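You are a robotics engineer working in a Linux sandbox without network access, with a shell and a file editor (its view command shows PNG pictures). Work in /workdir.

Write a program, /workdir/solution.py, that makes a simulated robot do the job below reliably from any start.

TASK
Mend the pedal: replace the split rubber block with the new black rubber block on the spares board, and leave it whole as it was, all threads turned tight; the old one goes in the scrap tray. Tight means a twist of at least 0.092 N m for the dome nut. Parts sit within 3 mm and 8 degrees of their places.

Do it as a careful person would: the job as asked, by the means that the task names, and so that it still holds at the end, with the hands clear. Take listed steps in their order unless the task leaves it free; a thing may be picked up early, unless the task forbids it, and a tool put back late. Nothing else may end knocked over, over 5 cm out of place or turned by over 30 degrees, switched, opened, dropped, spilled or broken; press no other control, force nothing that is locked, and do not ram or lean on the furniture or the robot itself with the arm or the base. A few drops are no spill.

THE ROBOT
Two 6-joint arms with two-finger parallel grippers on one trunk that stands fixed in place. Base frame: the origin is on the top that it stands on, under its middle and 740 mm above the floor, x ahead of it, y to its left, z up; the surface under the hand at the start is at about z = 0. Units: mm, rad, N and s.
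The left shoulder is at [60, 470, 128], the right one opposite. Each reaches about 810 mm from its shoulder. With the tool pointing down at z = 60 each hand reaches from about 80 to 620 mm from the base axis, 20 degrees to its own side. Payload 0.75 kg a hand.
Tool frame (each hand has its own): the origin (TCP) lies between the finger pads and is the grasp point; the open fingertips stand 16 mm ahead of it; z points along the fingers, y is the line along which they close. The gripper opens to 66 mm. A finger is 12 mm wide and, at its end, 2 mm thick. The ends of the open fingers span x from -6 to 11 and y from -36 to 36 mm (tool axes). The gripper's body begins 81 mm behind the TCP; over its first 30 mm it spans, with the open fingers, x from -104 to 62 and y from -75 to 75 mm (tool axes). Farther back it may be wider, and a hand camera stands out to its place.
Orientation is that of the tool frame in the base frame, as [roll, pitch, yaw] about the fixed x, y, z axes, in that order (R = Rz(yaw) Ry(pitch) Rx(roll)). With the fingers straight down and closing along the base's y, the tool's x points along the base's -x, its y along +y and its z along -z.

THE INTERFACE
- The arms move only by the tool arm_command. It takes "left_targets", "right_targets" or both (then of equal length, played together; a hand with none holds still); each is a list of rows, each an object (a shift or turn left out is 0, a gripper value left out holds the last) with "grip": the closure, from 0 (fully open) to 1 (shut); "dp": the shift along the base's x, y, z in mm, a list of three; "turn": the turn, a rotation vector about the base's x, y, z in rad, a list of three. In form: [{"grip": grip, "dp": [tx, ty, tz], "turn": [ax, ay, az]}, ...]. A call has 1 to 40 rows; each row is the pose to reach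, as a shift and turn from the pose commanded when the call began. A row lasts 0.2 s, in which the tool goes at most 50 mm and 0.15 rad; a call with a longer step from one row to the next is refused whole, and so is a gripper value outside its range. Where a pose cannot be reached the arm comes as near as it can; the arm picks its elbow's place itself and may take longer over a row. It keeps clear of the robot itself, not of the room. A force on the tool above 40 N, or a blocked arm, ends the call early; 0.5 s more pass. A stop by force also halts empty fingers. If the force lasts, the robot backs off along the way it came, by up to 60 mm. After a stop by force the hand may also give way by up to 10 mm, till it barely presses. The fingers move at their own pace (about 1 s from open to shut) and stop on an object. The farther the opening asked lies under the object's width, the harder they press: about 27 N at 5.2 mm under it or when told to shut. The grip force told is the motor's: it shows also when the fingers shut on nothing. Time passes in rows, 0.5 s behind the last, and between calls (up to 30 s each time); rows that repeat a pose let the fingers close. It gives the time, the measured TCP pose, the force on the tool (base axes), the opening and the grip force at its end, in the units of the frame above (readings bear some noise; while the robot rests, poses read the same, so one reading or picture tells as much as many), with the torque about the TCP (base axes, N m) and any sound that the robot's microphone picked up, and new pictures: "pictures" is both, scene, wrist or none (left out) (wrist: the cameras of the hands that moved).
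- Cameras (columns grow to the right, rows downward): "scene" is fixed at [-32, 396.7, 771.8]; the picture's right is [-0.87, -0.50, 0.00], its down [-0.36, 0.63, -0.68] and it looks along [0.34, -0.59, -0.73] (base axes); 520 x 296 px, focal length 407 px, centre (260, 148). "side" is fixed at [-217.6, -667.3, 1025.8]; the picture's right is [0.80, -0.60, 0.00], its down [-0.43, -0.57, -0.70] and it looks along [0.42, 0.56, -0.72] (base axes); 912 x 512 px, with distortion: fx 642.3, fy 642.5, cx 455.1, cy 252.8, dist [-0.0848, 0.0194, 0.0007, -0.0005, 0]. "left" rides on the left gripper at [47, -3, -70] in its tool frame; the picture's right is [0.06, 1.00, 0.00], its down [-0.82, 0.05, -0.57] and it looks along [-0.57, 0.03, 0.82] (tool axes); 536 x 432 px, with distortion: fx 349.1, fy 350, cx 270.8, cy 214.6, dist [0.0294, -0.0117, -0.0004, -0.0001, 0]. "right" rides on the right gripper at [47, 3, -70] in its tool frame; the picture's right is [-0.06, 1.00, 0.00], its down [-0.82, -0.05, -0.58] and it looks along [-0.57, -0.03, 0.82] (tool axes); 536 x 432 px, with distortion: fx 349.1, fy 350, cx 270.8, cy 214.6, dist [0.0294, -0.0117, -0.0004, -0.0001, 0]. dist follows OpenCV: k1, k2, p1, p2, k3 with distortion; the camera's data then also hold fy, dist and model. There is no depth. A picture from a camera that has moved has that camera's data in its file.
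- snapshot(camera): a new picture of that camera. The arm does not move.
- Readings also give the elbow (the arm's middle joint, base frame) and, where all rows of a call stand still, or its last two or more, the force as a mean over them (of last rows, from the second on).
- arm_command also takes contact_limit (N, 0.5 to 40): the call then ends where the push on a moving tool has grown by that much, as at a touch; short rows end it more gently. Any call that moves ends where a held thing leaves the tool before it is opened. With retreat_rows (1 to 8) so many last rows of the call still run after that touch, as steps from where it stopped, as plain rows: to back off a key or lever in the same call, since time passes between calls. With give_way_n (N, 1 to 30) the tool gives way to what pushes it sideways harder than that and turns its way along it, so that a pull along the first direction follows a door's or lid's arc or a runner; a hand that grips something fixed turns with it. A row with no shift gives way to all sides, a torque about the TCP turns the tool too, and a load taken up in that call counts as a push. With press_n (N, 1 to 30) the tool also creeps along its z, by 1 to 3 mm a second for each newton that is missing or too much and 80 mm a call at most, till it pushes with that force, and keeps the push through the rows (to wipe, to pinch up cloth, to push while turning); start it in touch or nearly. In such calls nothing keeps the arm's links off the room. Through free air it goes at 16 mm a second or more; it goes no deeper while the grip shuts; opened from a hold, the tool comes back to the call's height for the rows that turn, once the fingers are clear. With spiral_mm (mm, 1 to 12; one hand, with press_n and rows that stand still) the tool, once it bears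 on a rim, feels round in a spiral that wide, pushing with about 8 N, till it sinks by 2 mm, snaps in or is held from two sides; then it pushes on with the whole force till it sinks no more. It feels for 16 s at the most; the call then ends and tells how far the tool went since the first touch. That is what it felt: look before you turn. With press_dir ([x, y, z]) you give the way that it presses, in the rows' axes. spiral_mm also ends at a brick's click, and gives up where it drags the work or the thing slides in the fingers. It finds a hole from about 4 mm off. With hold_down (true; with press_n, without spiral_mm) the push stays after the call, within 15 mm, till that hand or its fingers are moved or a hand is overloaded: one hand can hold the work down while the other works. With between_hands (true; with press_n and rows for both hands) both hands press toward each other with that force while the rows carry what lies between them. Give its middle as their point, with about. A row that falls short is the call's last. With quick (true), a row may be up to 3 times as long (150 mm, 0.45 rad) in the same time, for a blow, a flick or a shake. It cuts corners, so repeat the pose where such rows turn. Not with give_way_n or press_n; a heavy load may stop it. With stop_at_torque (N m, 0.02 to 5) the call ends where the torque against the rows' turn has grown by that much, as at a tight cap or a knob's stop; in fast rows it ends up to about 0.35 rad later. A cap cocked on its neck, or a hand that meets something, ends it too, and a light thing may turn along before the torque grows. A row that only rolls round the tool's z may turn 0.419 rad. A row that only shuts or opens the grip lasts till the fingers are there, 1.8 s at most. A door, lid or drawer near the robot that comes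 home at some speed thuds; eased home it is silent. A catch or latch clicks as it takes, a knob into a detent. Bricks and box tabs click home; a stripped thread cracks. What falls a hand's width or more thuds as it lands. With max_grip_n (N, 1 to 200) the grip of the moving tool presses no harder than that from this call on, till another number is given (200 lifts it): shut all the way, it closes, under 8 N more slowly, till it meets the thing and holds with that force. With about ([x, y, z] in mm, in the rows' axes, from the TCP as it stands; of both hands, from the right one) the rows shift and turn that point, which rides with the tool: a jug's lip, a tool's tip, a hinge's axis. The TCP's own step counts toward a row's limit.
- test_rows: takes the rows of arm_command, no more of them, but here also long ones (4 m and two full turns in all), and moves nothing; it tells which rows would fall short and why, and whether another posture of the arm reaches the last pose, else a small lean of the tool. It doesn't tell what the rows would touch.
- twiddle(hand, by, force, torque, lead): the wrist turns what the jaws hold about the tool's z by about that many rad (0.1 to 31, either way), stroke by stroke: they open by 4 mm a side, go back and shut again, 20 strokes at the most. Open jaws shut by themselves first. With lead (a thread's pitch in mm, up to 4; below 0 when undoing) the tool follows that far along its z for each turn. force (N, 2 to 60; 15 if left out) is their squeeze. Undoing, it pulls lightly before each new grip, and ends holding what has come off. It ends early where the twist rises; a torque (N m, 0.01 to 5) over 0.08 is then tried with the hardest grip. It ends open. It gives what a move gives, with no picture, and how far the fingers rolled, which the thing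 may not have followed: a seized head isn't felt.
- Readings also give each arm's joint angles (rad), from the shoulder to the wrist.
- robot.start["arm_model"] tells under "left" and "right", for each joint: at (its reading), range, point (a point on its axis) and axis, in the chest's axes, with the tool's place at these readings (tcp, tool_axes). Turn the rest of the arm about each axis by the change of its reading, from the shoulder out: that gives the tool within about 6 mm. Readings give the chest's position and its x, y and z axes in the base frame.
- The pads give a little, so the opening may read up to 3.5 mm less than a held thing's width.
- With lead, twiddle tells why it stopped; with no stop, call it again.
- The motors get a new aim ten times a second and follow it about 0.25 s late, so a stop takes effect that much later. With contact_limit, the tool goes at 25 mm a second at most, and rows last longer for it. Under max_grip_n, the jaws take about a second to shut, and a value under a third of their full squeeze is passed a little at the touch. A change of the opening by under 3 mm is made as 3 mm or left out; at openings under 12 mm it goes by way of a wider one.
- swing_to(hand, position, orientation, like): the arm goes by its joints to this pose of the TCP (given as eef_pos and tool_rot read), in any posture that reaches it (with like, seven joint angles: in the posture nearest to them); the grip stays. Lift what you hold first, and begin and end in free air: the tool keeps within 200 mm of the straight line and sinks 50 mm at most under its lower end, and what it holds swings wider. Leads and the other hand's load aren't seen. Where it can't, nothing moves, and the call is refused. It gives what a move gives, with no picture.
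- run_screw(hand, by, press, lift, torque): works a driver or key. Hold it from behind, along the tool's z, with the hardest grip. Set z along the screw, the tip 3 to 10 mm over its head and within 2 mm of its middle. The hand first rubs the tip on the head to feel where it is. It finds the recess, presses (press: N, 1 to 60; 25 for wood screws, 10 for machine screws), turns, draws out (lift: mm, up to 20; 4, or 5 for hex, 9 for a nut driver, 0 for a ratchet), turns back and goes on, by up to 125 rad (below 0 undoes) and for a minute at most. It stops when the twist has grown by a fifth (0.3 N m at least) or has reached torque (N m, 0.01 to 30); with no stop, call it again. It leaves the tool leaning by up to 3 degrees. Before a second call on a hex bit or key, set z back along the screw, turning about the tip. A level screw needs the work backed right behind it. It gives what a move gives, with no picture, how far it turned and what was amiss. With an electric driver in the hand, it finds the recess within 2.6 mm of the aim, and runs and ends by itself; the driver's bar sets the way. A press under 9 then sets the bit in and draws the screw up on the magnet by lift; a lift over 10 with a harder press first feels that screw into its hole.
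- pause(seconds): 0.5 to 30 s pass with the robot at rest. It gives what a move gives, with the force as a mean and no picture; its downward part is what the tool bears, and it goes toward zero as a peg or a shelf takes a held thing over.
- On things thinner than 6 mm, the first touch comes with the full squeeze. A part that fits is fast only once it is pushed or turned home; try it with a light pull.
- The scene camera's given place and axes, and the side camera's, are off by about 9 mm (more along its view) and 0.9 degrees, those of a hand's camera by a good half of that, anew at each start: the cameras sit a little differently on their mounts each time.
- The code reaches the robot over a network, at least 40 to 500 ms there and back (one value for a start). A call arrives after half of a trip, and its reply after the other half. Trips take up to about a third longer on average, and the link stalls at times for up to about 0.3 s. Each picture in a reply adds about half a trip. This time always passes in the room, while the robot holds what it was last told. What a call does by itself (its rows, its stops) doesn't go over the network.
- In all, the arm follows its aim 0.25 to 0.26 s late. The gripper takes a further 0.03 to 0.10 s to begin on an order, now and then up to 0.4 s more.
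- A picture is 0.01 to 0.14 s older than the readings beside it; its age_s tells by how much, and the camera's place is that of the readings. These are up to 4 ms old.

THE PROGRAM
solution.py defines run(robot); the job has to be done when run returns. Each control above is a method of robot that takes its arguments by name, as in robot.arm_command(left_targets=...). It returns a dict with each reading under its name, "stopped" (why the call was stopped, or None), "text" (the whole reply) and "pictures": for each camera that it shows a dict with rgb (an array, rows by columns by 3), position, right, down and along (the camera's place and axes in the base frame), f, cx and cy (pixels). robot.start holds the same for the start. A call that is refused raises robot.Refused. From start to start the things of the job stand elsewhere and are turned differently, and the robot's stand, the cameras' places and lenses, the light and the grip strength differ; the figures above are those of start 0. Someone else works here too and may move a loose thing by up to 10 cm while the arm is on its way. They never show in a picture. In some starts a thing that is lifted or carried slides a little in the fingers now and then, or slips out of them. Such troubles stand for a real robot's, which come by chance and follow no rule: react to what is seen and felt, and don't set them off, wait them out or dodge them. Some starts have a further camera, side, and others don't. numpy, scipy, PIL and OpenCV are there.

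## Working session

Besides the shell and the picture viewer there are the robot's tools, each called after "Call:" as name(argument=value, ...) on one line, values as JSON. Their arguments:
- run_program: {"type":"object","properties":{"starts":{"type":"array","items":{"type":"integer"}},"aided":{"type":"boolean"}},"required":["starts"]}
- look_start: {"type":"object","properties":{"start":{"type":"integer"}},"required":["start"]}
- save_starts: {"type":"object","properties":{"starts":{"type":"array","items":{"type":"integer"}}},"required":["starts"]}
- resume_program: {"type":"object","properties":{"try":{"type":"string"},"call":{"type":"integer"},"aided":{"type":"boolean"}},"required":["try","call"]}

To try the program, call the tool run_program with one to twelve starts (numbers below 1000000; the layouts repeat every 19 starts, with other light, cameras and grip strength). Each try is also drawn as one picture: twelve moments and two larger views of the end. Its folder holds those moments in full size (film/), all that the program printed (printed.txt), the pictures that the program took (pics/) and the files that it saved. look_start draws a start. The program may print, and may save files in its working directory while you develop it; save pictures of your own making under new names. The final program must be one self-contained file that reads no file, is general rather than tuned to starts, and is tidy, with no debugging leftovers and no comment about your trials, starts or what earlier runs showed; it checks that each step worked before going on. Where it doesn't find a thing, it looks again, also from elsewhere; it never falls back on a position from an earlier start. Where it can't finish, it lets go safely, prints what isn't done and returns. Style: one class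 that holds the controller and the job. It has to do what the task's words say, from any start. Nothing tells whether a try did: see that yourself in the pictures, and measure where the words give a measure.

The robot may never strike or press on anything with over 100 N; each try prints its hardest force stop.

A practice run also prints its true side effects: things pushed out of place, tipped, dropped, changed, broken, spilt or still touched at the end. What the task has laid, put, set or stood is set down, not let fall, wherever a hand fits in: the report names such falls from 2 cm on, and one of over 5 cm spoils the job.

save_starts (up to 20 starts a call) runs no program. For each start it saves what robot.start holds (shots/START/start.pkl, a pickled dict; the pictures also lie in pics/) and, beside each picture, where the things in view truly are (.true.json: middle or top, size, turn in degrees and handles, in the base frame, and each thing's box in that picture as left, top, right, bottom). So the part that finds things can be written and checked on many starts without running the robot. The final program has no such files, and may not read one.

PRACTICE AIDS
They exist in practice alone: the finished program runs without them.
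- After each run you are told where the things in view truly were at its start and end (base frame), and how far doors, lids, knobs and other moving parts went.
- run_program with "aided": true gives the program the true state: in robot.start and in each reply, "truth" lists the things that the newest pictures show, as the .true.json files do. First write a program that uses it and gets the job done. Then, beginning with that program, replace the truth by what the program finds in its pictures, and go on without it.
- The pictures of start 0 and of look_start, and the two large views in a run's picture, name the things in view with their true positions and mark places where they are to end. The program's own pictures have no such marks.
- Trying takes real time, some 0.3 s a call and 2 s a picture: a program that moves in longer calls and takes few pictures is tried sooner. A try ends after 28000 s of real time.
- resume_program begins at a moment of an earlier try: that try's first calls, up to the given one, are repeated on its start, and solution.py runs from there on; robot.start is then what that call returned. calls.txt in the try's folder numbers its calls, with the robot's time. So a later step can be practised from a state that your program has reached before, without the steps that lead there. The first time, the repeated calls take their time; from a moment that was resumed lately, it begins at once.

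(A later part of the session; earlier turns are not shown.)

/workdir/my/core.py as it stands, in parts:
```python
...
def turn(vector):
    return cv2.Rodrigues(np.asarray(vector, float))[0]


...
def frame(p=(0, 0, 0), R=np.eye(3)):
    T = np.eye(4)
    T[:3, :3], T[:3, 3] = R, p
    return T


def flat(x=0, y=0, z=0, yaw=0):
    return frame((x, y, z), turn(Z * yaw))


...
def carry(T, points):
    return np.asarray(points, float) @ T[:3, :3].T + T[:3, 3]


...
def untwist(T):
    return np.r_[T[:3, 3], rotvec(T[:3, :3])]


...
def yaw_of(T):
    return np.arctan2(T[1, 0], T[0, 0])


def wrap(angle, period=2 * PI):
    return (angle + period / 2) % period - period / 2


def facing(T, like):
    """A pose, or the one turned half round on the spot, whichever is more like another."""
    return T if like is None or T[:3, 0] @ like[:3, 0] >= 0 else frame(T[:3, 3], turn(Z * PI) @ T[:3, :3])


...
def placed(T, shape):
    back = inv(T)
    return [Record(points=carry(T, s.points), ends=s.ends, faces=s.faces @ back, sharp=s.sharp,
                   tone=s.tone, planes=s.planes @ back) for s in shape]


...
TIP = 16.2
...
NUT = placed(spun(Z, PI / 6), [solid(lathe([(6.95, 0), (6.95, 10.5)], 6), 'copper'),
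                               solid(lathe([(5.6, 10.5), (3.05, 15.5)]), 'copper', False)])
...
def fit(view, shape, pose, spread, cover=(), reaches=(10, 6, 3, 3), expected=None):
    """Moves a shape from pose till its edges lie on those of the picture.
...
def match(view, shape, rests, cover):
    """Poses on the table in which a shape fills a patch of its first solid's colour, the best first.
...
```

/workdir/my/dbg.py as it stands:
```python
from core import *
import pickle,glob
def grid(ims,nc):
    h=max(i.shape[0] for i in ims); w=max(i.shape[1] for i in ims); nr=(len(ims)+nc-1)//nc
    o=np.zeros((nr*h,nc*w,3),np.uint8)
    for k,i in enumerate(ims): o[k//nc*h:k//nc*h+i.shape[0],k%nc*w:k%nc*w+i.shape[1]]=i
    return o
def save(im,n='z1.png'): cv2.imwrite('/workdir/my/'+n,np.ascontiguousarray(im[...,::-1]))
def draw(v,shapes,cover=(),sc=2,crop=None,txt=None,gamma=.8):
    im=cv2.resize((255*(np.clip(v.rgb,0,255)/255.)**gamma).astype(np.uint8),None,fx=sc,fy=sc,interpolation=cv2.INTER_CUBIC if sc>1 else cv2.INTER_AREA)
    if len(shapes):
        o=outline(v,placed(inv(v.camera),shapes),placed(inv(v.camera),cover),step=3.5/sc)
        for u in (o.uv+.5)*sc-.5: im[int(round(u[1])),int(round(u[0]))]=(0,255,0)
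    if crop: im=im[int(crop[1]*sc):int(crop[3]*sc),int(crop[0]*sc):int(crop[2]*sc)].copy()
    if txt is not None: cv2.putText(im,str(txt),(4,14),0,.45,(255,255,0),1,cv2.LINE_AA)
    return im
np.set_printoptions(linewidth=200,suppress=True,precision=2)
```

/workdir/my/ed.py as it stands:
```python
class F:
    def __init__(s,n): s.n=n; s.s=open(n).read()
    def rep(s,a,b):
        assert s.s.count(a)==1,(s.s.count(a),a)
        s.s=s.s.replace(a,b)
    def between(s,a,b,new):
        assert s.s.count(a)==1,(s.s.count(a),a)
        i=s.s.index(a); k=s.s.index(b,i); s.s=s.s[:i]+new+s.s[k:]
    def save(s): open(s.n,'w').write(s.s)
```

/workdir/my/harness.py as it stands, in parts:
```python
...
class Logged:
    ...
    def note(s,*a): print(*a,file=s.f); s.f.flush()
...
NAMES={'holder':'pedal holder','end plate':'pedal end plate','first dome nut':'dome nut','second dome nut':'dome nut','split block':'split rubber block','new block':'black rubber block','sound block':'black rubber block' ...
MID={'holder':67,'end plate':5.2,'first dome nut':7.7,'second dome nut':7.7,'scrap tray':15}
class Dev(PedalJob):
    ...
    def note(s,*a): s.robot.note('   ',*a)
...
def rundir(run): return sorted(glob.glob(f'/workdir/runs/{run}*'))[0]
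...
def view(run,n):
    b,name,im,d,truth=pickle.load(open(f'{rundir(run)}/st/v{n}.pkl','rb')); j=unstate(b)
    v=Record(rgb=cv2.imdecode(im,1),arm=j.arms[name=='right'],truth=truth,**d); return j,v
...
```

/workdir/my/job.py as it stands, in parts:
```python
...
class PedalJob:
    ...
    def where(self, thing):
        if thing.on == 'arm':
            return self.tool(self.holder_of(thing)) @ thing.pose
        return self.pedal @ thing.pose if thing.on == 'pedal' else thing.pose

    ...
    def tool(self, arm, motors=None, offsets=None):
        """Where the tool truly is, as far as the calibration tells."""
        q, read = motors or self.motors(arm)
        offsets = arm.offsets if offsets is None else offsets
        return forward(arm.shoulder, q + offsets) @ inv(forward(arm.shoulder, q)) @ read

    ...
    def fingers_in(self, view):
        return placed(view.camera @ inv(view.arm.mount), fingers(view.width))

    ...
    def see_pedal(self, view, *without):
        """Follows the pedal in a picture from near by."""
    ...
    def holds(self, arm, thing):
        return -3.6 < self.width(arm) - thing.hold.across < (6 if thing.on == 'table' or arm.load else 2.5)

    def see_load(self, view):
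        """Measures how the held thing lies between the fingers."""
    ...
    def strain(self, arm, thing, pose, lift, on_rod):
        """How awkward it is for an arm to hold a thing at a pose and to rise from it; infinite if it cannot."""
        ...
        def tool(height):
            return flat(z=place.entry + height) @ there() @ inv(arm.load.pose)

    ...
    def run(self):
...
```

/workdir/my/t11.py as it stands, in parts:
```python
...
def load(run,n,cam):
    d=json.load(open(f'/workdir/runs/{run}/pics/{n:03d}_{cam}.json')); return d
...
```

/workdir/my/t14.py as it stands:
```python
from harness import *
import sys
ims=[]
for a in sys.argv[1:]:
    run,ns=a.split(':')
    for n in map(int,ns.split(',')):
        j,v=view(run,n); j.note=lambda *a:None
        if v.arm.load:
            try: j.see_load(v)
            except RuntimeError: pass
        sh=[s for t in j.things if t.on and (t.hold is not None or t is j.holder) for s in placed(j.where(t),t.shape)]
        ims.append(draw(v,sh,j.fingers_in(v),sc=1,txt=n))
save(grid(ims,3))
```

```bash
cd /workdir/my; ls ../runs/031_start8/film | head -20; sed -n 517,535p ../runs/031_start8/log.txt | sed 's/  */ /g' | cut -c1-150; python t14.py 031_start8:262,267,270,281,286,318
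```

```text
00_0s.png
01_37s.png
02_77s.png
03_133s.png
04_195s.png
05_278s.png
06_342s.png
07_478s.png
08_670s.png
09_825s.png
10_964s.png
11_1119s.png
#275 arm l r8 t 583.1 p [337.0, -36.8, 225.8] F [4.8, -7.2, 2.4] Tz 0.02 w 22.3 g 29.1 q6 2.587
#276 swi l r0 t 584.2 p [337.6, -37.4, 219.8] F [-1.0, 1.5, -0.7] Tz -0.01 w 22.3 g 28.7 q6 2.587
#277 arm r r1 t 585.4 p [283.3, -408.8, 301.7] F [-0.6, -0.5, -0.4] Tz 0.01 w 46.4 g 0.0 q6 0.01
#278 swi r r0 t 586.5 p [283.3, -408.8, 301.7] F [1.6, -0.2, 1.3] Tz -0.04 w 46.4 g 0.1 q6 0.01
#279 arm l r29 t 593.5 p [297.0, 395.4, 300.5] F [1.2, -0.9, -0.3] Tz 0.0 w 22.3 g 28.8 q6 -0.01
#280 arm r r24 t 599.3 p [307.5, -55.7, 237.8] F [-2.6, -4.3, -2.2] Tz 0.02 w 66.1 g 0.1 q6 0.012
#281 snapshot {'camera': 'right'}
 truth new block arm [301.0, 394.0, 284.0] yaw -18.0 tilt 33 err [ 4.8 -4.1 10.1]
 relay
#282 arm r r24 t 605.8 p [287.9, -406.7, 302.1] F [1.7, 0.7, 2.1] Tz 0.0 w 66.1 g 0.1 q6 0.003
#283 arm l r37 t 614.0 p [132.9, -66.6, 75.0] F [0.2, -1.0, 0.8] Tz 0.02 w 22.3 g 29.6 q6 2.115
#284 arm l r1 t 615.0 p [129.3, -66.3, 76.0] F [0.2, 0.0, -2.3] Tz 0.02 w 22.3 g 28.5 q6 2.124
 go [ 1.05 -1.47 4.84 -0.85 -0.04 -0.04] lag [ -2. -46. -14. 2. 3. -4.]
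#285 arm l r1 t 616.1 p [129.0, -68.6, 80.4] F [1.2, -1.9, -1.6] Tz -0.01 w 22.3 g 28.8 q6 2.122
 go [ 1.28 0.83 0.52 0.08 -0.02 0.08] lag [ 4. -48. -13. -3. -4. 6.]
#286 snapshot {'camera': 'left'}
 truth new block arm [136.0, -62.0, 65.0] yaw 44.0 tilt 22 err [-2.7 -1.1 10.5]
 load 0.19 103 [-1.53 0.21 0.35 0.06 -4.65 0.07]
 hover [-1.13 -0.37 15.98 3.16 -3.32 -0.15]
```

View /workdir/my/z1.png

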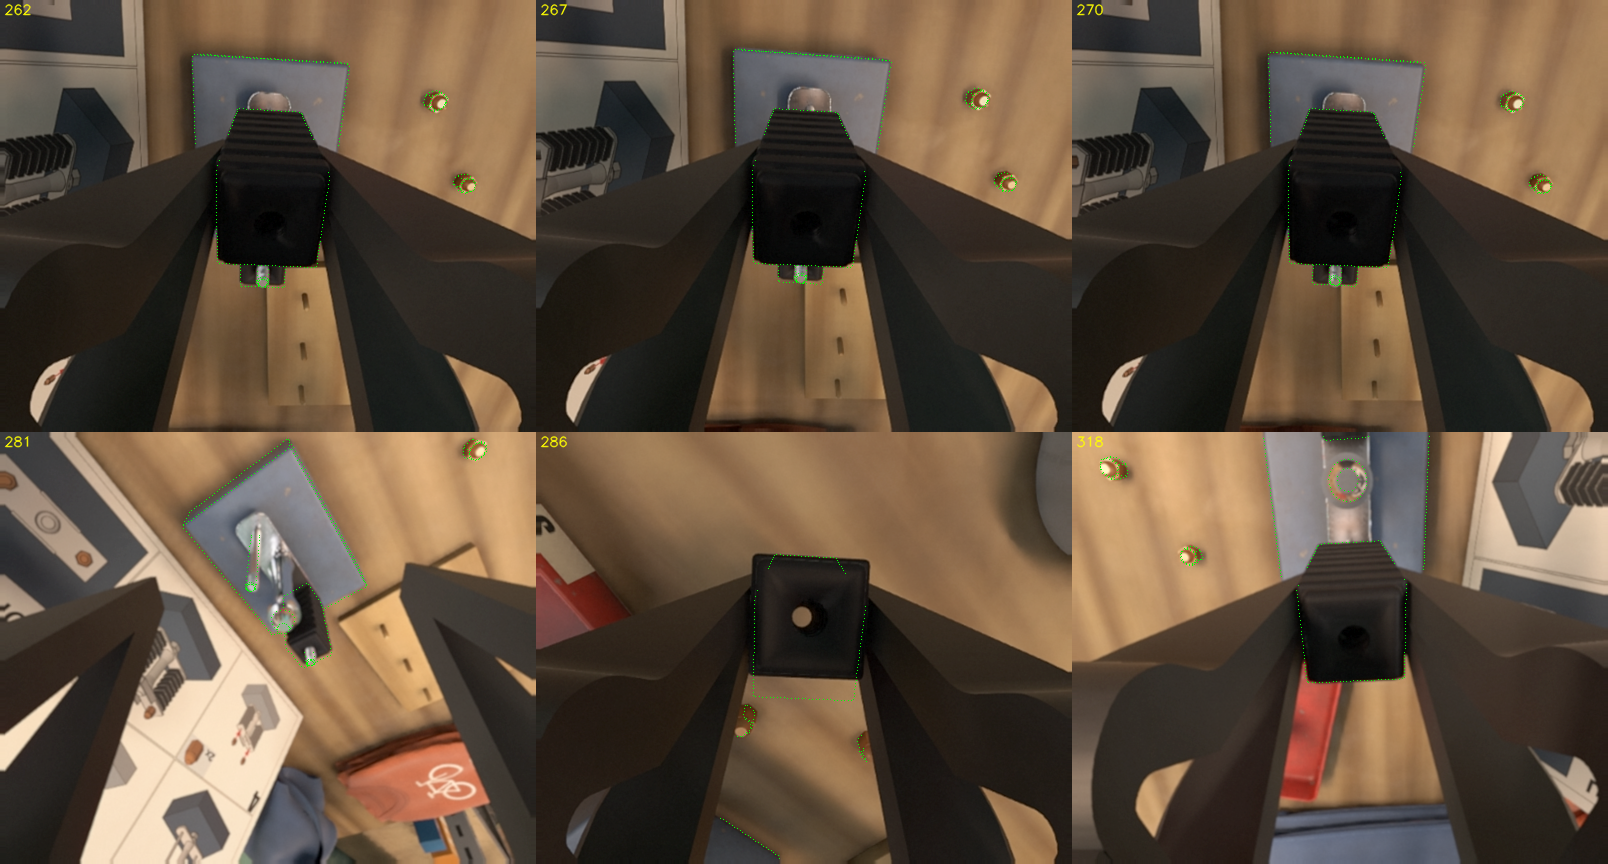

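```bash
cd /workdir/my; grep -h "spiral_mm" ../runs/031*/log.txt | sed 's/{.*} //; s/Tz.*!!//' | cut -c1-260; cat > t26.py <<'E'
import glob,re,sys,numpy as np
for f in sorted(glob.glob(f'/workdir/runs/{sys.argv[1]}*/log.txt')):
    L=open(f).read().split('\n'); step=None; out=[]
    for i,l in enumerate(L):
        if l.startswith('STEP'): step=int(l.split()[1])
        if l.startswith('    truth'): tr=l
        if l.startswith('    hover'): hv=l
        if l.startswith(('    lower','    felt')) and step>=7:
            v=np.array(re.search(r'\[(.*?)\]',l)[1].split(),float); F=re.findall(r'\[(.*?)\]',l)
            out.append(f"{step}{l[4]}:{v[0]:.1f},{v[1]:.1f},{v[2]:.1f}"+(f"|{float(F[1].split(',')[2]):.0f}N" if len(F)>1 else ''))
    print(f.split('/')[-2][4:],' '.join(out))
E
python t26.py 031; python t26.py 028
```

```text
#332 arm l r2 t 579.0 p [333.0, 66.6, 146.7] F [-1.4, 0.8, -1.4]  the left tool went since the first touch: [-3.4, -0.1, -4.0] / stopped in row 2 (left hand): it sank and bears again, or is held from two sides; the commanded pose is now the measured one
#344 arm l r2 t 609.5 p [337.2, 39.4, 149.8] F [-0.4, -0.1, 1.9]  the left tool went since the first touch: [0.0, 1.8, -3.6] / stopped in row 2 (left hand): it sank and bears again, or is held from two sides; the commanded pose is now the measured one
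#468 arm r r2 t 817.7 p [354.3, -24.8, 148.6] F [0.6, 1.9, 7.2]  the right tool went since the first touch: [1.5, -1.6, -3.7] / stopped in row 2 (right hand): it sank and bears again, or is held from two sides; the commanded pose is now the measured one
#488 arm r r2 t 845.5 p [353.8, -24.4, 148.4] F [0.7, 2.4, 8.1]  the right tool went since the first touch: [1.2, -1.5, -3.7] / stopped in row 2 (right hand): it sank and bears again, or is held from two sides; the commanded pose is now the measured one
#502 arm r r2 t 868.7 p [353.6, -25.1, 148.3] F [-0.2, 1.5, 0.7]  the right tool went since the first touch: [1.8, -2.5, -3.8] / stopped in row 2 (right hand): it sank and bears again, or is held from two sides; the commanded pose is now the measured one
#301 arm l r2 t 564.4 p [327.3, 18.3, 137.0] F [0.8, -2.2, 3.7]  the left tool went since the first touch: [-2.4, 3.7, -13.4] / stopped in row 2 (left hand): it sank and bears again, or is held from two sides; the commanded pose is now the measured one
#435 arm r r2 t 774.7 p [338.2, -21.0, 145.1] F [1.2, 1.8, 0.2]  the right tool went since the first touch: [-1.0, -1.9, -3.8] / stopped in row 2 (right hand): it sank and bears again, or is held from two sides; the commanded pose is now the measured one
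#335 arm r r2 t 661.1 p [357.9, 8.8, 146.8] F [3.7, 1.7, 10.3]  the right tool went since the first touch: [0.1, 0.7, -0.4]
#403 arm r r2 t 710.4 p [205.7, -24.9, 147.4] F [0.6, 0.0, -3.2]  the right tool went since the first touch: [0.0, -1.5, -3.7] / stopped in row 2 (right hand): it sank and bears again, or is held from two sides; the commanded pose is now the measured one
#349 arm l r2 t 665.7 p [339.2, 13.9, 138.4] F [0.2, -0.1, 0.8]  the left tool went since the first touch: [-0.6, -0.2, -12.1] / stopped in row 2 (left hand): it sank and bears again, or is held from two sides; the commanded pose is now the measured one
#392 arm l r2 t 753.6 p [339.4, 47.9, 148.9] F [-2.9, -0.9, 1.1]  the left tool went since the first touch: [0.8, 0.4, -0.1]
#414 arm l r2 t 789.6 p [338.1, 48.1, 148.9] F [13.2, -14.1, 7.2]  the left tool went since the first touch: [-0.3, 0.9, -0.2]
#534 arm r r2 t 997.6 p [342.8, -21.8, 146.1] F [0.9, 1.5, 0.6]  the right tool went since the first touch: [0.6, -1.7, -3.7] / stopped in row 2 (right hand): it sank and bears again, or is held from two sides; the commanded pose is now the measured one
#297 arm l r2 t 623.4 p [215.1, 11.6, 139.7] F [0.5, -1.6, 2.6]  the left tool went since the first touch: [0.2, -1.0, -13.1] / stopped in row 2 (left hand): it sank and bears again, or is held from two sides; the commanded pose is now the measured one
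#331 arm l r2 t 671.4 p [209.2, 45.9, 148.6] F [0.9, -0.6, -2.8]  the left tool went since the first touch: [-0.6, 2.0, -3.7] / stopped in row 2 (left hand): it sank and bears again, or is held from two sides; the commanded pose is now the measured one
start12 7l:-0.2,-0.4,2.6|3N 7l:0.1,-0.1,9.2|7N 7l:0.1,1.0,0.6|15N 8l:-0.6,-0.8,1.7|0N 8l:0.5,0.2,4.0|5N 9l:2.0,-1.0,8.3|5N 9f:-1.0,-1.1,4.4 10l:-1.1,-0.1,4.0|3N
start16 7l:0.6,-0.9,1.1|8N 7l:0.0,-0.3,0.2|4N 7l:0.0,-0.4,1.2|6N 8l:0.1,0.1,-2.3|1N 8l:0.3,-0.0,2.5|14N 9l:0.8,-0.9,4.7|17N 10l:-1.7,-0.9,3.9|14N
start17 7l:0.1,-0.1,-2.9|3N 7l:0.5,-0.3,13.8|14N 7l:0.4,0.3,-2.3|16N 8l:0.2,-0.1,0.2|0N 8l:0.1,-0.1,3.3|3N 9l:0.9,-1.0,7.4|15N 9f:0.9,0.9,3.9 10l:1.0,0.7,9.5|7N 10f:2.9,-0.8,5.8 10l:1.7,0.7,10.4|10N 10f:2.6,-0.6,6.8 10l:0.7,1.2,8.7|8N 10f:2.4,-0.6,5.1
start19 7l:0.8,0.4,2.1|7N 7l:-0.5,1.5,-2.6|2N 7l:-0.7,1.3,1.6|2N 8l:0.6,-0.8,5.8|6N 8f:-1.6,1.8,-7.7 8l:-0.9,0.7,2.5|2N 9l:0.2,0.2,3.3|13N 10l:0.7,0.9,6.2|3N 10f:0.3,-0.6,2.4
start2 7l:-0.0,1.8,4.5|12N 7l:2.4,0.1,16.4|18N 7l:1.2,-0.4,0.3|17N 8l:0.1,1.9,-0.1|1N 8l:0.6,0.8,2.2|12N 9l:0.3,0.8,7.2|5N 9f:-0.7,1.4,3.6 10l:-0.7,-0.5,3.3|12N
start20 7l:0.2,-0.7,-2.6|2N 7l:0.4,-0.2,-1.9|-1N 7l:0.1,-0.1,4.2|3N 8l:0.1,-0.5,-0.9|1N 8l:0.4,-0.2,2.7|15N 9l:-0.4,-0.3,2.9|15N 10l:-0.1,1.3,8.1|4N 10f:0.3,-0.2,4.4
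start27 7l:0.3,0.8,0.3|-2N 7l:0.9,0.9,6.7|7N 7l:0.6,1.2,-1.4|11N 8l:0.9,0.6,5.5|5N 8f:0.5,0.6,-6.5 8l:0.1,0.6,2.7|2N 9l:1.0,0.1,5.5|8N 9f:1.8,0.3,5.8 9l:0.9,-0.2,4.9|14N 9f:0.7,-0.1,5.0 10l:-0.1,1.1,6.8|6N 10f:0.5,-0.3,3.3
start36 7l:0.4,-0.8,0.7|3N 7l:0.2,1.2,3.7|2N 7l:0.8,-0.0,2.7|2N 8l:0.1,-0.3,-3.6|1N 8l:0.8,0.1,3.7|4N 9l:0.4,1.2,4.0|15N 10l:-0.2,0.8,2.9|3N
start44 7l:0.4,0.4,2.2|3N 7l:0.0,-1.1,4.4|2N 7l:-0.1,-0.9,-0.3|8N 8l:-0.2,0.9,6.2|7N 8f:-0.0,-0.7,-6.7 8l:-0.2,-0.5,2.2|3N 9l:1.1,-3.1,5.6|13N 9f:0.7,-1.3,1.8 10l:0.4,0.3,4.4|13N
start8 7l:-1.8,-1.4,1.2|-2N 7l:-1.5,-12.1,50.3|30N 7l:1.3,0.6,-0.8|1N 7l:0.5,0.4,2.2|1N 7l:-0.6,-0.7,6.1|2N 7l:-0.2,-0.8,-3.0|2N 8l:0.1,-0.7,-4.9|0N 8l:-0.3,-0.7,3.3|2N 9l:1.6,0.5,4.8|12N 10l:1.2,-0.0,2.1|8N
start27 7l:0.8,-1.1,3.3|5N 7l:2.3,-0.3,3.8|6N 7l:-0.4,-0.5,3.7|6N 7l:-0.7,-0.4,2.8|9N 8l:-0.9,-0.6,-0.3|1N 8l:0.1,0.1,-1.3|1N 8l:-0.0,0.3,3.5|2N 9l:0.9,0.2,6.2|8N 9f:0.8,0.2,6.0|4N 9l:-0.1,0.1,4.9|3N 9f:-0.2,0.0,4.8|-4N 10l:-1.1,-0.5,3.5|4N
start29 7l:-0.8,-0.4,-0.3|1N 7l:0.1,-0.9,-2.1|3N 7l:0.1,-0.8,6.0|9N 7l:0.2,-0.3,1.1|7N 8l:-0.7,0.1,-1.6|2N 8l:-0.5,0.2,0.1|-2N 8l:1.1,0.1,3.4|4N 9l:1.1,-1.0,6.7|17N 9f:1.2,-1.0,6.5|11N 9l:-0.1,-0.6,4.1|15N 10l:-0.8,0.4,4.4|15N
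start30 7l:0.3,-1.1,3.9|6N 7l:0.0,-0.1,2.9|2N 7l:0.8,-0.0,1.8|3N 7l:0.5,0.2,1.1|11N 8l:0.6,0.1,-0.2|1N 8l:0.7,0.2,0.1|1N 8l:0.5,-0.1,2.3|10N 9l:1.4,-0.7,4.2|16N 10l:0.5,-1.1,4.6|12N 10f:0.4,-1.1,4.3|5N
start31 7l:0.6,1.9,-1.6|2N 7l:-0.2,0.4,12.1|10N 7l:0.0,0.1,1.3|10N 8l:-0.7,0.0,3.7|-0N 8l:0.4,-0.1,4.4|2N 8l:0.7,-0.3,3.0|14N 9l:1.4,-1.7,7.7|5N 9f:1.3,-2.3,7.6|7N 9l:-0.4,0.4,2.8|2N 10l:-0.4,0.9,3.2|3N
start36 8l:1.1,-1.8,4.2|1N
start39 7l:0.2,-1.1,-4.8|1N 7l:0.7,-0.7,4.1|2N 7l:0.8,-0.3,3.3|3N 8l:0.1,-0.7,-0.0|0N 8l:-0.5,0.4,-1.6|0N 8l:0.7,-0.7,2.0|4N 9l:-1.6,-0.5,4.9|16N 9f:-1.6,-0.4,4.8|4N 10l:0.8,0.1,3.9|15N
start41 7l:1.1,-1.2,3.3|5N 7l:0.5,0.8,2.6|6N 7l:0.1,0.8,1.6|4N 8l:-0.3,-0.6,1.4|0N 8l:0.1,-0.5,-0.0|0N 8l:-0.3,-0.1,2.4|4N 9l:0.8,0.6,2.5|2N 10l:-1.1,1.8,7.7|8N 10f:-1.3,1.6,7.7|9N 10l:0.4,-0.1,3.6|2N
start44 7l:0.1,-0.9,1.5|5N 7l:0.2,-0.8,1.8|3N 7l:0.2,-0.2,1.8|2N 8l:1.5,0.1,-4.2|-1N 8l:-0.6,0.8,-2.9|-1N 8l:0.1,-0.8,3.0|1N 9l:0.3,0.3,3.4|14N 10l:0.1,0.8,4.9|12N 10f:0.0,0.3,5.2|-2N
```

```bash
cd /workdir/my; cat > t27.py <<'E'
from harness import *
import sys,re
from multiprocessing import Pool
def one(run):
    out=[]; L=open(rundir(run)+'/log.txt').read().split('\n'); n=None; last=None
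    for l in L:
        if 'snapshot' in l: n=int(l.split()[0][1:])
        if l.startswith('STEP'): step=int(l.split()[1])
        if l.startswith('    hover'): last=n
        if l.startswith('    lower') and last and step>=7:
            j,v=view(run,last); last=None; t=v.arm.load; rec=[]; j.note=lambda *a:rec.append(a)
            if norm(j.where(t)[:2,3]-j.pedal[:2,3])>60: continue
            j.see_load(v); j.see_pedal(v)
            P=[u for u in v.truth if u['name']=='pedal holder']
            c=[u for u in v.truth if u['name']==NAMES[t.name]]
            if not P or not c: continue
            p=carry(j.where(t),Z*MID.get(t.name,0)); u=min(c,key=lambda u:norm(p-u['centre']))
            TP=facing(flat(*P[0]['centre'][:2],0,np.radians(P[0]['yaw'])),j.pedal)
            e=carry(inv(TP),u['centre'])-carry(inv(j.pedal),p)
            e=j.pedal[:3,:3]@e; x=j.tool(v.arm)[:3,0]*(1,1,0); x/=norm(x)
            out.append((t.name[-5:],run[:3]+run[9:],v.arm.name[0],np.array([e@x,e@np.cross(Z,x),e[2]]).round(1),rec[0][1],rec[1][1],rec[1][2],round(float(wrap(np.arctan2(x[1],x[0])-yaw_of(j.pedal))),1)))
    return out
if __name__=='__main__':
  R=sum(Pool(2).map(one,[d.split('/')[-1] for a in sys.argv[1:] for d in sorted(glob.glob(f'/workdir/runs/{a}*'))]),[])
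  for k in ('block','plate','e nut'):
    r=[x for x in R if x[0]==k]
    if k!='e nut':
        for x in r: print(*x)
    E=np.array([x[3] for x in r]); print(k,len(r),'mean',E.mean(0).round(1),'sd',E.std(0).round(1),'max',np.abs(E).max(0))
E
timeout 500 python t27.py 028 031
```

```text
block 02827 r [ 0.2 -0.4  2.6] 0.66 0.79 93 0.0
block 02829 l [0.1 0.2 2.9] 0.62 0.74 139 -3.1
block 02830 l [-0.5  0.4  2.1] 0.52 0.8 100 -3.1
block 02831 r [-0.   0.4  1.6] 0.55 0.83 97 0.0
block 02839 l [ 0.6 -0.7  3.9] 0.57 0.74 141 -3.1
block 02841 r [ 2.6 -1.   2.9] 0.55 0.55 156 0.0
block 02844 l [ 0.6 -0.6  3.3] 0.57 0.67 151 -3.1
block 03112 r [ 0.7 -0.5  2.1] 0.61 0.68 155 -3.1
block 03116 l [ 0.8 -0.1  3.7] 0.64 0.77 120 3.1
block 03117 l [0.2 0.2 4.4] 0.61 0.77 139 0.0
block 03119 l [2.4 0.5 2.7] 0.52 0.68 121 -0.0
block 0312 r [0.5 1.1 1.1] 0.65 0.71 203 -3.1
block 03120 l [ 0.9 -0.4  2.5] 0.56 0.8 103 3.1
block 03127 l [3.  0.2 4.1] 0.62 0.64 156 0.0
block 03136 l [ 0.2 -0.9  3.7] 0.52 0.74 148 -0.0
block 03144 l [ 0.1 -0.3  3.2] 0.55 0.71 120 -3.1
block 0318 l [3.6 0.2 5.2] 0.56 0.55 155 -0.0
block 0318 r [ 0.4 -0.6  6.4] 0.56 0.59 135 -3.1
block 18 mean [ 0.9 -0.1  3.2] sd [1.1 0.5 1.2] max [3.6 1.1 6.4]
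plate 02827 l [ 0.4 -0.8  0.9] 0.68 0.82 88 -3.1
plate 02829 l [1.4 0.3 0.2] 0.7 0.85 77 3.1
plate 02830 l [ 1.6 -0.3  0.4] 0.69 0.84 62 3.1
plate 02831 l [-0.4 -0.5  0.4] 0.7 0.81 83 -3.1
plate 02839 l [ 0.1 -1.   0.8] 0.71 0.85 75 3.1
plate 02841 l [-1.1  0.5  0.9] 0.65 0.79 81 -3.1
plate 02844 l [-0.1  0.1  0.8] 0.62 0.83 81 -3.1
plate 03112 l [ 1.2 -0.7  0.1] 0.71 0.81 71 -3.1
plate 03116 l [ 0.8 -1.2  0.6] 0.62 0.82 79 -3.1
plate 03117 l [-0.7  0.6  0.9] 0.76 0.85 92 -3.1
plate 03119 l [1.4 0.7 2.1] 0.64 0.83 78 -0.0
plate 0312 r [1.2 0.8 0.4] 0.76 0.81 77 -0.0
plate 03120 l [ 0.8 -1.6 -0.2] 0.75 0.85 69 3.1
plate 03127 l [-0.3 -0.4  1.3] 0.69 0.82 86 -3.1
plate 03136 l [-0.5  0.3 -0.3] 0.69 0.83 80 3.1
plate 03144 l [ 1.9 -0.5  0.8] 0.6 0.82 80 -3.1
plate 0318 l [ 0.5 -0.6  0.4] 0.7 0.76 79 -3.1
plate 17 mean [ 0.5 -0.3  0.6] sd [0.9 0.7 0.6] max [1.9 1.6 2.1]
e nut 41 mean [-0.4 -0.1 -1.1] sd [1.  0.7 1.3] max [3.  2.  3.3]
```

```bash
cd /workdir/my; cat > t28.py <<'E'
import glob,re,sys,collections,numpy as np
D=collections.defaultdict(list)
for f in sum([glob.glob(f'/workdir/runs/{a}*/log.txt') for a in sys.argv[1:]],[]):
    L=open(f).read().split('\n'); name=None
    for i,l in enumerate(L):
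        if 'snapshot' in l: n=l.split()[0]
        if l.startswith('STEP'): name=l.split('[')[1].split(']')[0][-6:-1]
        m=re.match(r'    load ([\d.]+) (\d+) \[(.*)\]',l)
        if m: D[name].append((float(m[1]),int(m[2]),np.array(m[3].split(),float)[[0,2,4]].tolist(),f.split('/')[-2],n))
for k,v in sorted(D.items()):
    print(k,len(v),'score',np.percentile([x[0] for x in v],(0,2,5,25,50,100)).round(2))
    for x in sorted(v)[:7]: print('   ',x)
    for x in sorted(v,key=lambda x:-np.hypot(*x[2][:2]))[:4]: print('   *',x)
E
python t28.py 028 031
```

```text
 2 score [0.5  0.5  0.5  0.5  0.5  0.51]
    (0.5, 192, [-0.02, 0.01, 0.04], '028_start36', '#350')
    (0.51, 193, [0.01, 0.03, 0.08], '028_start36', '#345')
   * (0.51, 193, [0.01, 0.03, 0.08], '028_start36', '#345')
   * (0.5, 192, [-0.02, 0.01, 0.04], '028_start36', '#350')
block 110 score [0.19 0.3  0.42 0.52 0.57 0.71]
    (0.19, 103, [-1.53, 0.35, -4.65], '031_start8', '#286')
    (0.19, 104, [0.18, -0.33, -0.05], '031_start8', '#291')
    (0.29, 129, [-0.07, 1.03, -0.13], '028_start27', '#271')
    (0.34, 129, [0.11, -0.48, 0.65], '028_start27', '#276')
    (0.42, 118, [-0.56, 0.64, 0.49], '028_start41', '#233')
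    (0.42, 137, [-0.53, -0.27, 0.04], '028_start30', '#297')
    (0.43, 127, [-0.01, -0.9, -0.3], '031_start19', '#246')
   * (0.62, 109, [-3.62, 4.85, 0.75], '031_start12', '#226')
   * (0.6, 105, [-1.63, 5.39, 2.75], '031_start8', '#233')
   * (0.46, 124, [-2.12, 4.66, -1.23], '031_start16', '#229')
   * (0.59, 125, [-3.78, 2.58, -1.3], '031_start2', '#241')
e nut 188 score [0.25 0.27 0.3  0.39 0.45 0.67]
    (0.25, 78, [0.28, -0.38, 0.25], '028_start30', '#203')
    (0.25, 81, [0.5, -0.31, 0.08], '028_start30', '#138')
    (0.26, 82, [-0.26, -0.99, -0.26], '031_start19', '#168')
    (0.26, 86, [0.62, -1.07, -0.04], '028_start30', '#143')
    (0.27, 68, [-0.65, 1.06, -0.42], '031_start16', '#122')
    (0.28, 82, [0.43, -0.55, 0.06], '031_start19', '#170')
    (0.29, 71, [-0.48, 1.18, 0.26], '031_start16', '#117')
   * (0.54, 73, [0.05, -2.63, -0.08], '028_start27', '#132')
   * (0.51, 65, [-0.39, 2.37, -0.47], '028_start29', '#335')
   * (0.47, 70, [0.79, -2.12, -0.35], '031_start19', '#110')
   * (0.52, 63, [0.27, -2.09, -0.14], '031_start17', '#457')
plate 81 score [0.5  0.56 0.6  0.65 0.68 0.76]
    (0.5, 231, [-0.19, 0.06, -0.03], '031_start44', '#209')
    (0.51, 231, [-0.74, 1.18, -0.26], '031_start44', '#204')
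    (0.59, 220, [-0.22, 0.06, -0.19], '028_start29', '#195')
    (0.59, 265, [-0.61, -0.02, 0.52], '031_start36', '#201')
    (0.6, 232, [-0.1, 0.11, -0.05], '031_start44', '#295')
    (0.6, 233, [0.47, -0.63, 0.69], '031_start44', '#290')
    (0.61, 226, [-0.53, 1.49, 0.07], '028_start41', '#206')
   * (0.69, 219, [-0.87, 3.16, 2.66], '031_start2', '#216')
   * (0.71, 209, [-0.05, 2.81, 0.74], '028_start39', '#269')
   * (0.71, 212, [-0.0, 2.29, 2.24], '028_start31', '#294')
   * (0.67, 222, [-0.46, 2.11, -0.12], '031_start12', '#199')
```

```bash
cd /workdir/my; cat > /tmp/e.py <<'E'
from ed import F
f=F('job.py')
f.between("    def see_load(self, view):","    def strain(",'''    def see_load(self, view):
        """Measures how the held thing lies between the fingers, in which it may have slid or swung."""
        thing, pinch = view.arm.load, flat(z=TIP - 4)
        if not self.holds(view.arm, thing):
            raise RuntimeError(f'the {thing.name} has slipped out')
        there, inside = view.camera @ inv(view.arm.mount) @ pinch, inv(pinch) @ thing.pose
        shape, cover = placed(inside, thing.shape), self.fingers_in(view)
        spread = (2, .3, 2, .005, .02 if thing.shape is NUT else .06, .01)
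        found = fit(view, shape, there, spread, cover, (12, 6, 3, 3))
        if found.score < .42:
            moves = itertools.product((-4, 0, 4), (-6, 0, 6), (-.4, -.2, 0, .2, .4))
            other = max((fit(view, shape, there @ frame((x, 0, z), turn(Y * swung)), spread, cover, (12, 6, 3, 3))
                         for x, z, swung in moves), key=lambda f: f.score * (f.length > found.length / 2))
            self.note('other', round(found.score, 2), round(other.score, 2))
            found = other if other.score > max(found.score + .15, .42) else found
        self.note('load', round(found.score, 2), int(found.length), untwist(inv(there) @ found.pose) * (1, 1, 1, 57, 57, 57))
        thing.pose = pinch @ inv(there) @ found.pose @ inside

''')
f.save()
E
PYTHONPATH=. python /tmp/e.py; cat > t29.py <<'E'
from harness import *
import sys,re
from multiprocessing import Pool
def one(run):
    out=[]; L=open(rundir(run)+'/log.txt').read().split('\n')
    for l in L:
        if 'snapshot' in l: n=int(l.split()[0][1:])
        m=re.match(r'    load ([\d.]+)',l)
        if m and float(m[1])<.42:
            j,v=view(run,n); rec=[]; j.note=lambda *a:rec.append(a); t=time.time(); j.see_load(v)
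            if len(rec)>1: out.append((run,n,v.arm.load.name[-5:],rec[0][1],rec[0][2],rec[1][3].round(1),round(time.time()-t,1)))
    return out
R=sum(Pool(2).map(one,[d.split('/')[-1] for a in sys.argv[1:] for d in sorted(glob.glob(f'/workdir/runs/{a}*'))]),[])
print(len(R))
for r in sorted(R,key=lambda r:r[3]-r[4])[:14]: print(*r)
E
timeout 500 python t29.py 028 031; python t14.py 031_start8:286,291 028_start30:203 031_start19:168 031_start16:122 031_start12:226
```

```text
68
031_start8 286 block 0.19 0.59 [  4.3  -0.5  -4.7  -0.1 -22.7  -0.1] 0.3
031_start8 291 block 0.19 0.53 [  4.7  -0.   -5.3   0.  -23.1  -0.1] 0.3
028_start41 185 e nut 0.29 0.34 [ 0.   0.1 -0.   0.   0.3 -0. ] 0.3
031_start16 117 e nut 0.29 0.34 [-0.5  0.   1.2  0.   0.3 -0. ] 0.3
028_start27 193 e nut 0.36 0.37 [-1.5  0.   0.6 -0.  -0.   0.1] 0.3
028_start29 423 e nut 0.36 0.37 [ 0.6  0.1  0.2  0.  -0.1 -0. ] 0.3
028_start30 138 e nut 0.25 0.26 [ 0.5 -0.  -0.3 -0.   0.1  0. ] 0.3
028_start31 123 e nut 0.37 0.38 [-0.1 -0.  -1.7  0.  -0.   0. ] 0.3
028_start31 128 e nut 0.37 0.38 [ 0.6  0.  -0.8 -0.   0.  -0. ] 0.3
028_start39 376 e nut 0.39 0.4 [ 0.4 -0.  -0.5 -0.  -0.1  0. ] 0.3
028_start41 180 e nut 0.32 0.33 [-1.   0.1 -0.1  0.  -0.  -0. ] 0.3
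031_start12 179 e nut 0.32 0.33 [ 0.4  0.  -0.8 -0.   0.1  0. ] 0.3
031_start20 168 e nut 0.38 0.39 [-0.3 -0.1 -1.6 -0.   0.6 -0.1] 0.3
031_start44 324 e nut 0.39 0.4 [-0.  -0.   0.   0.  -0.1  0.1] 0.3
```

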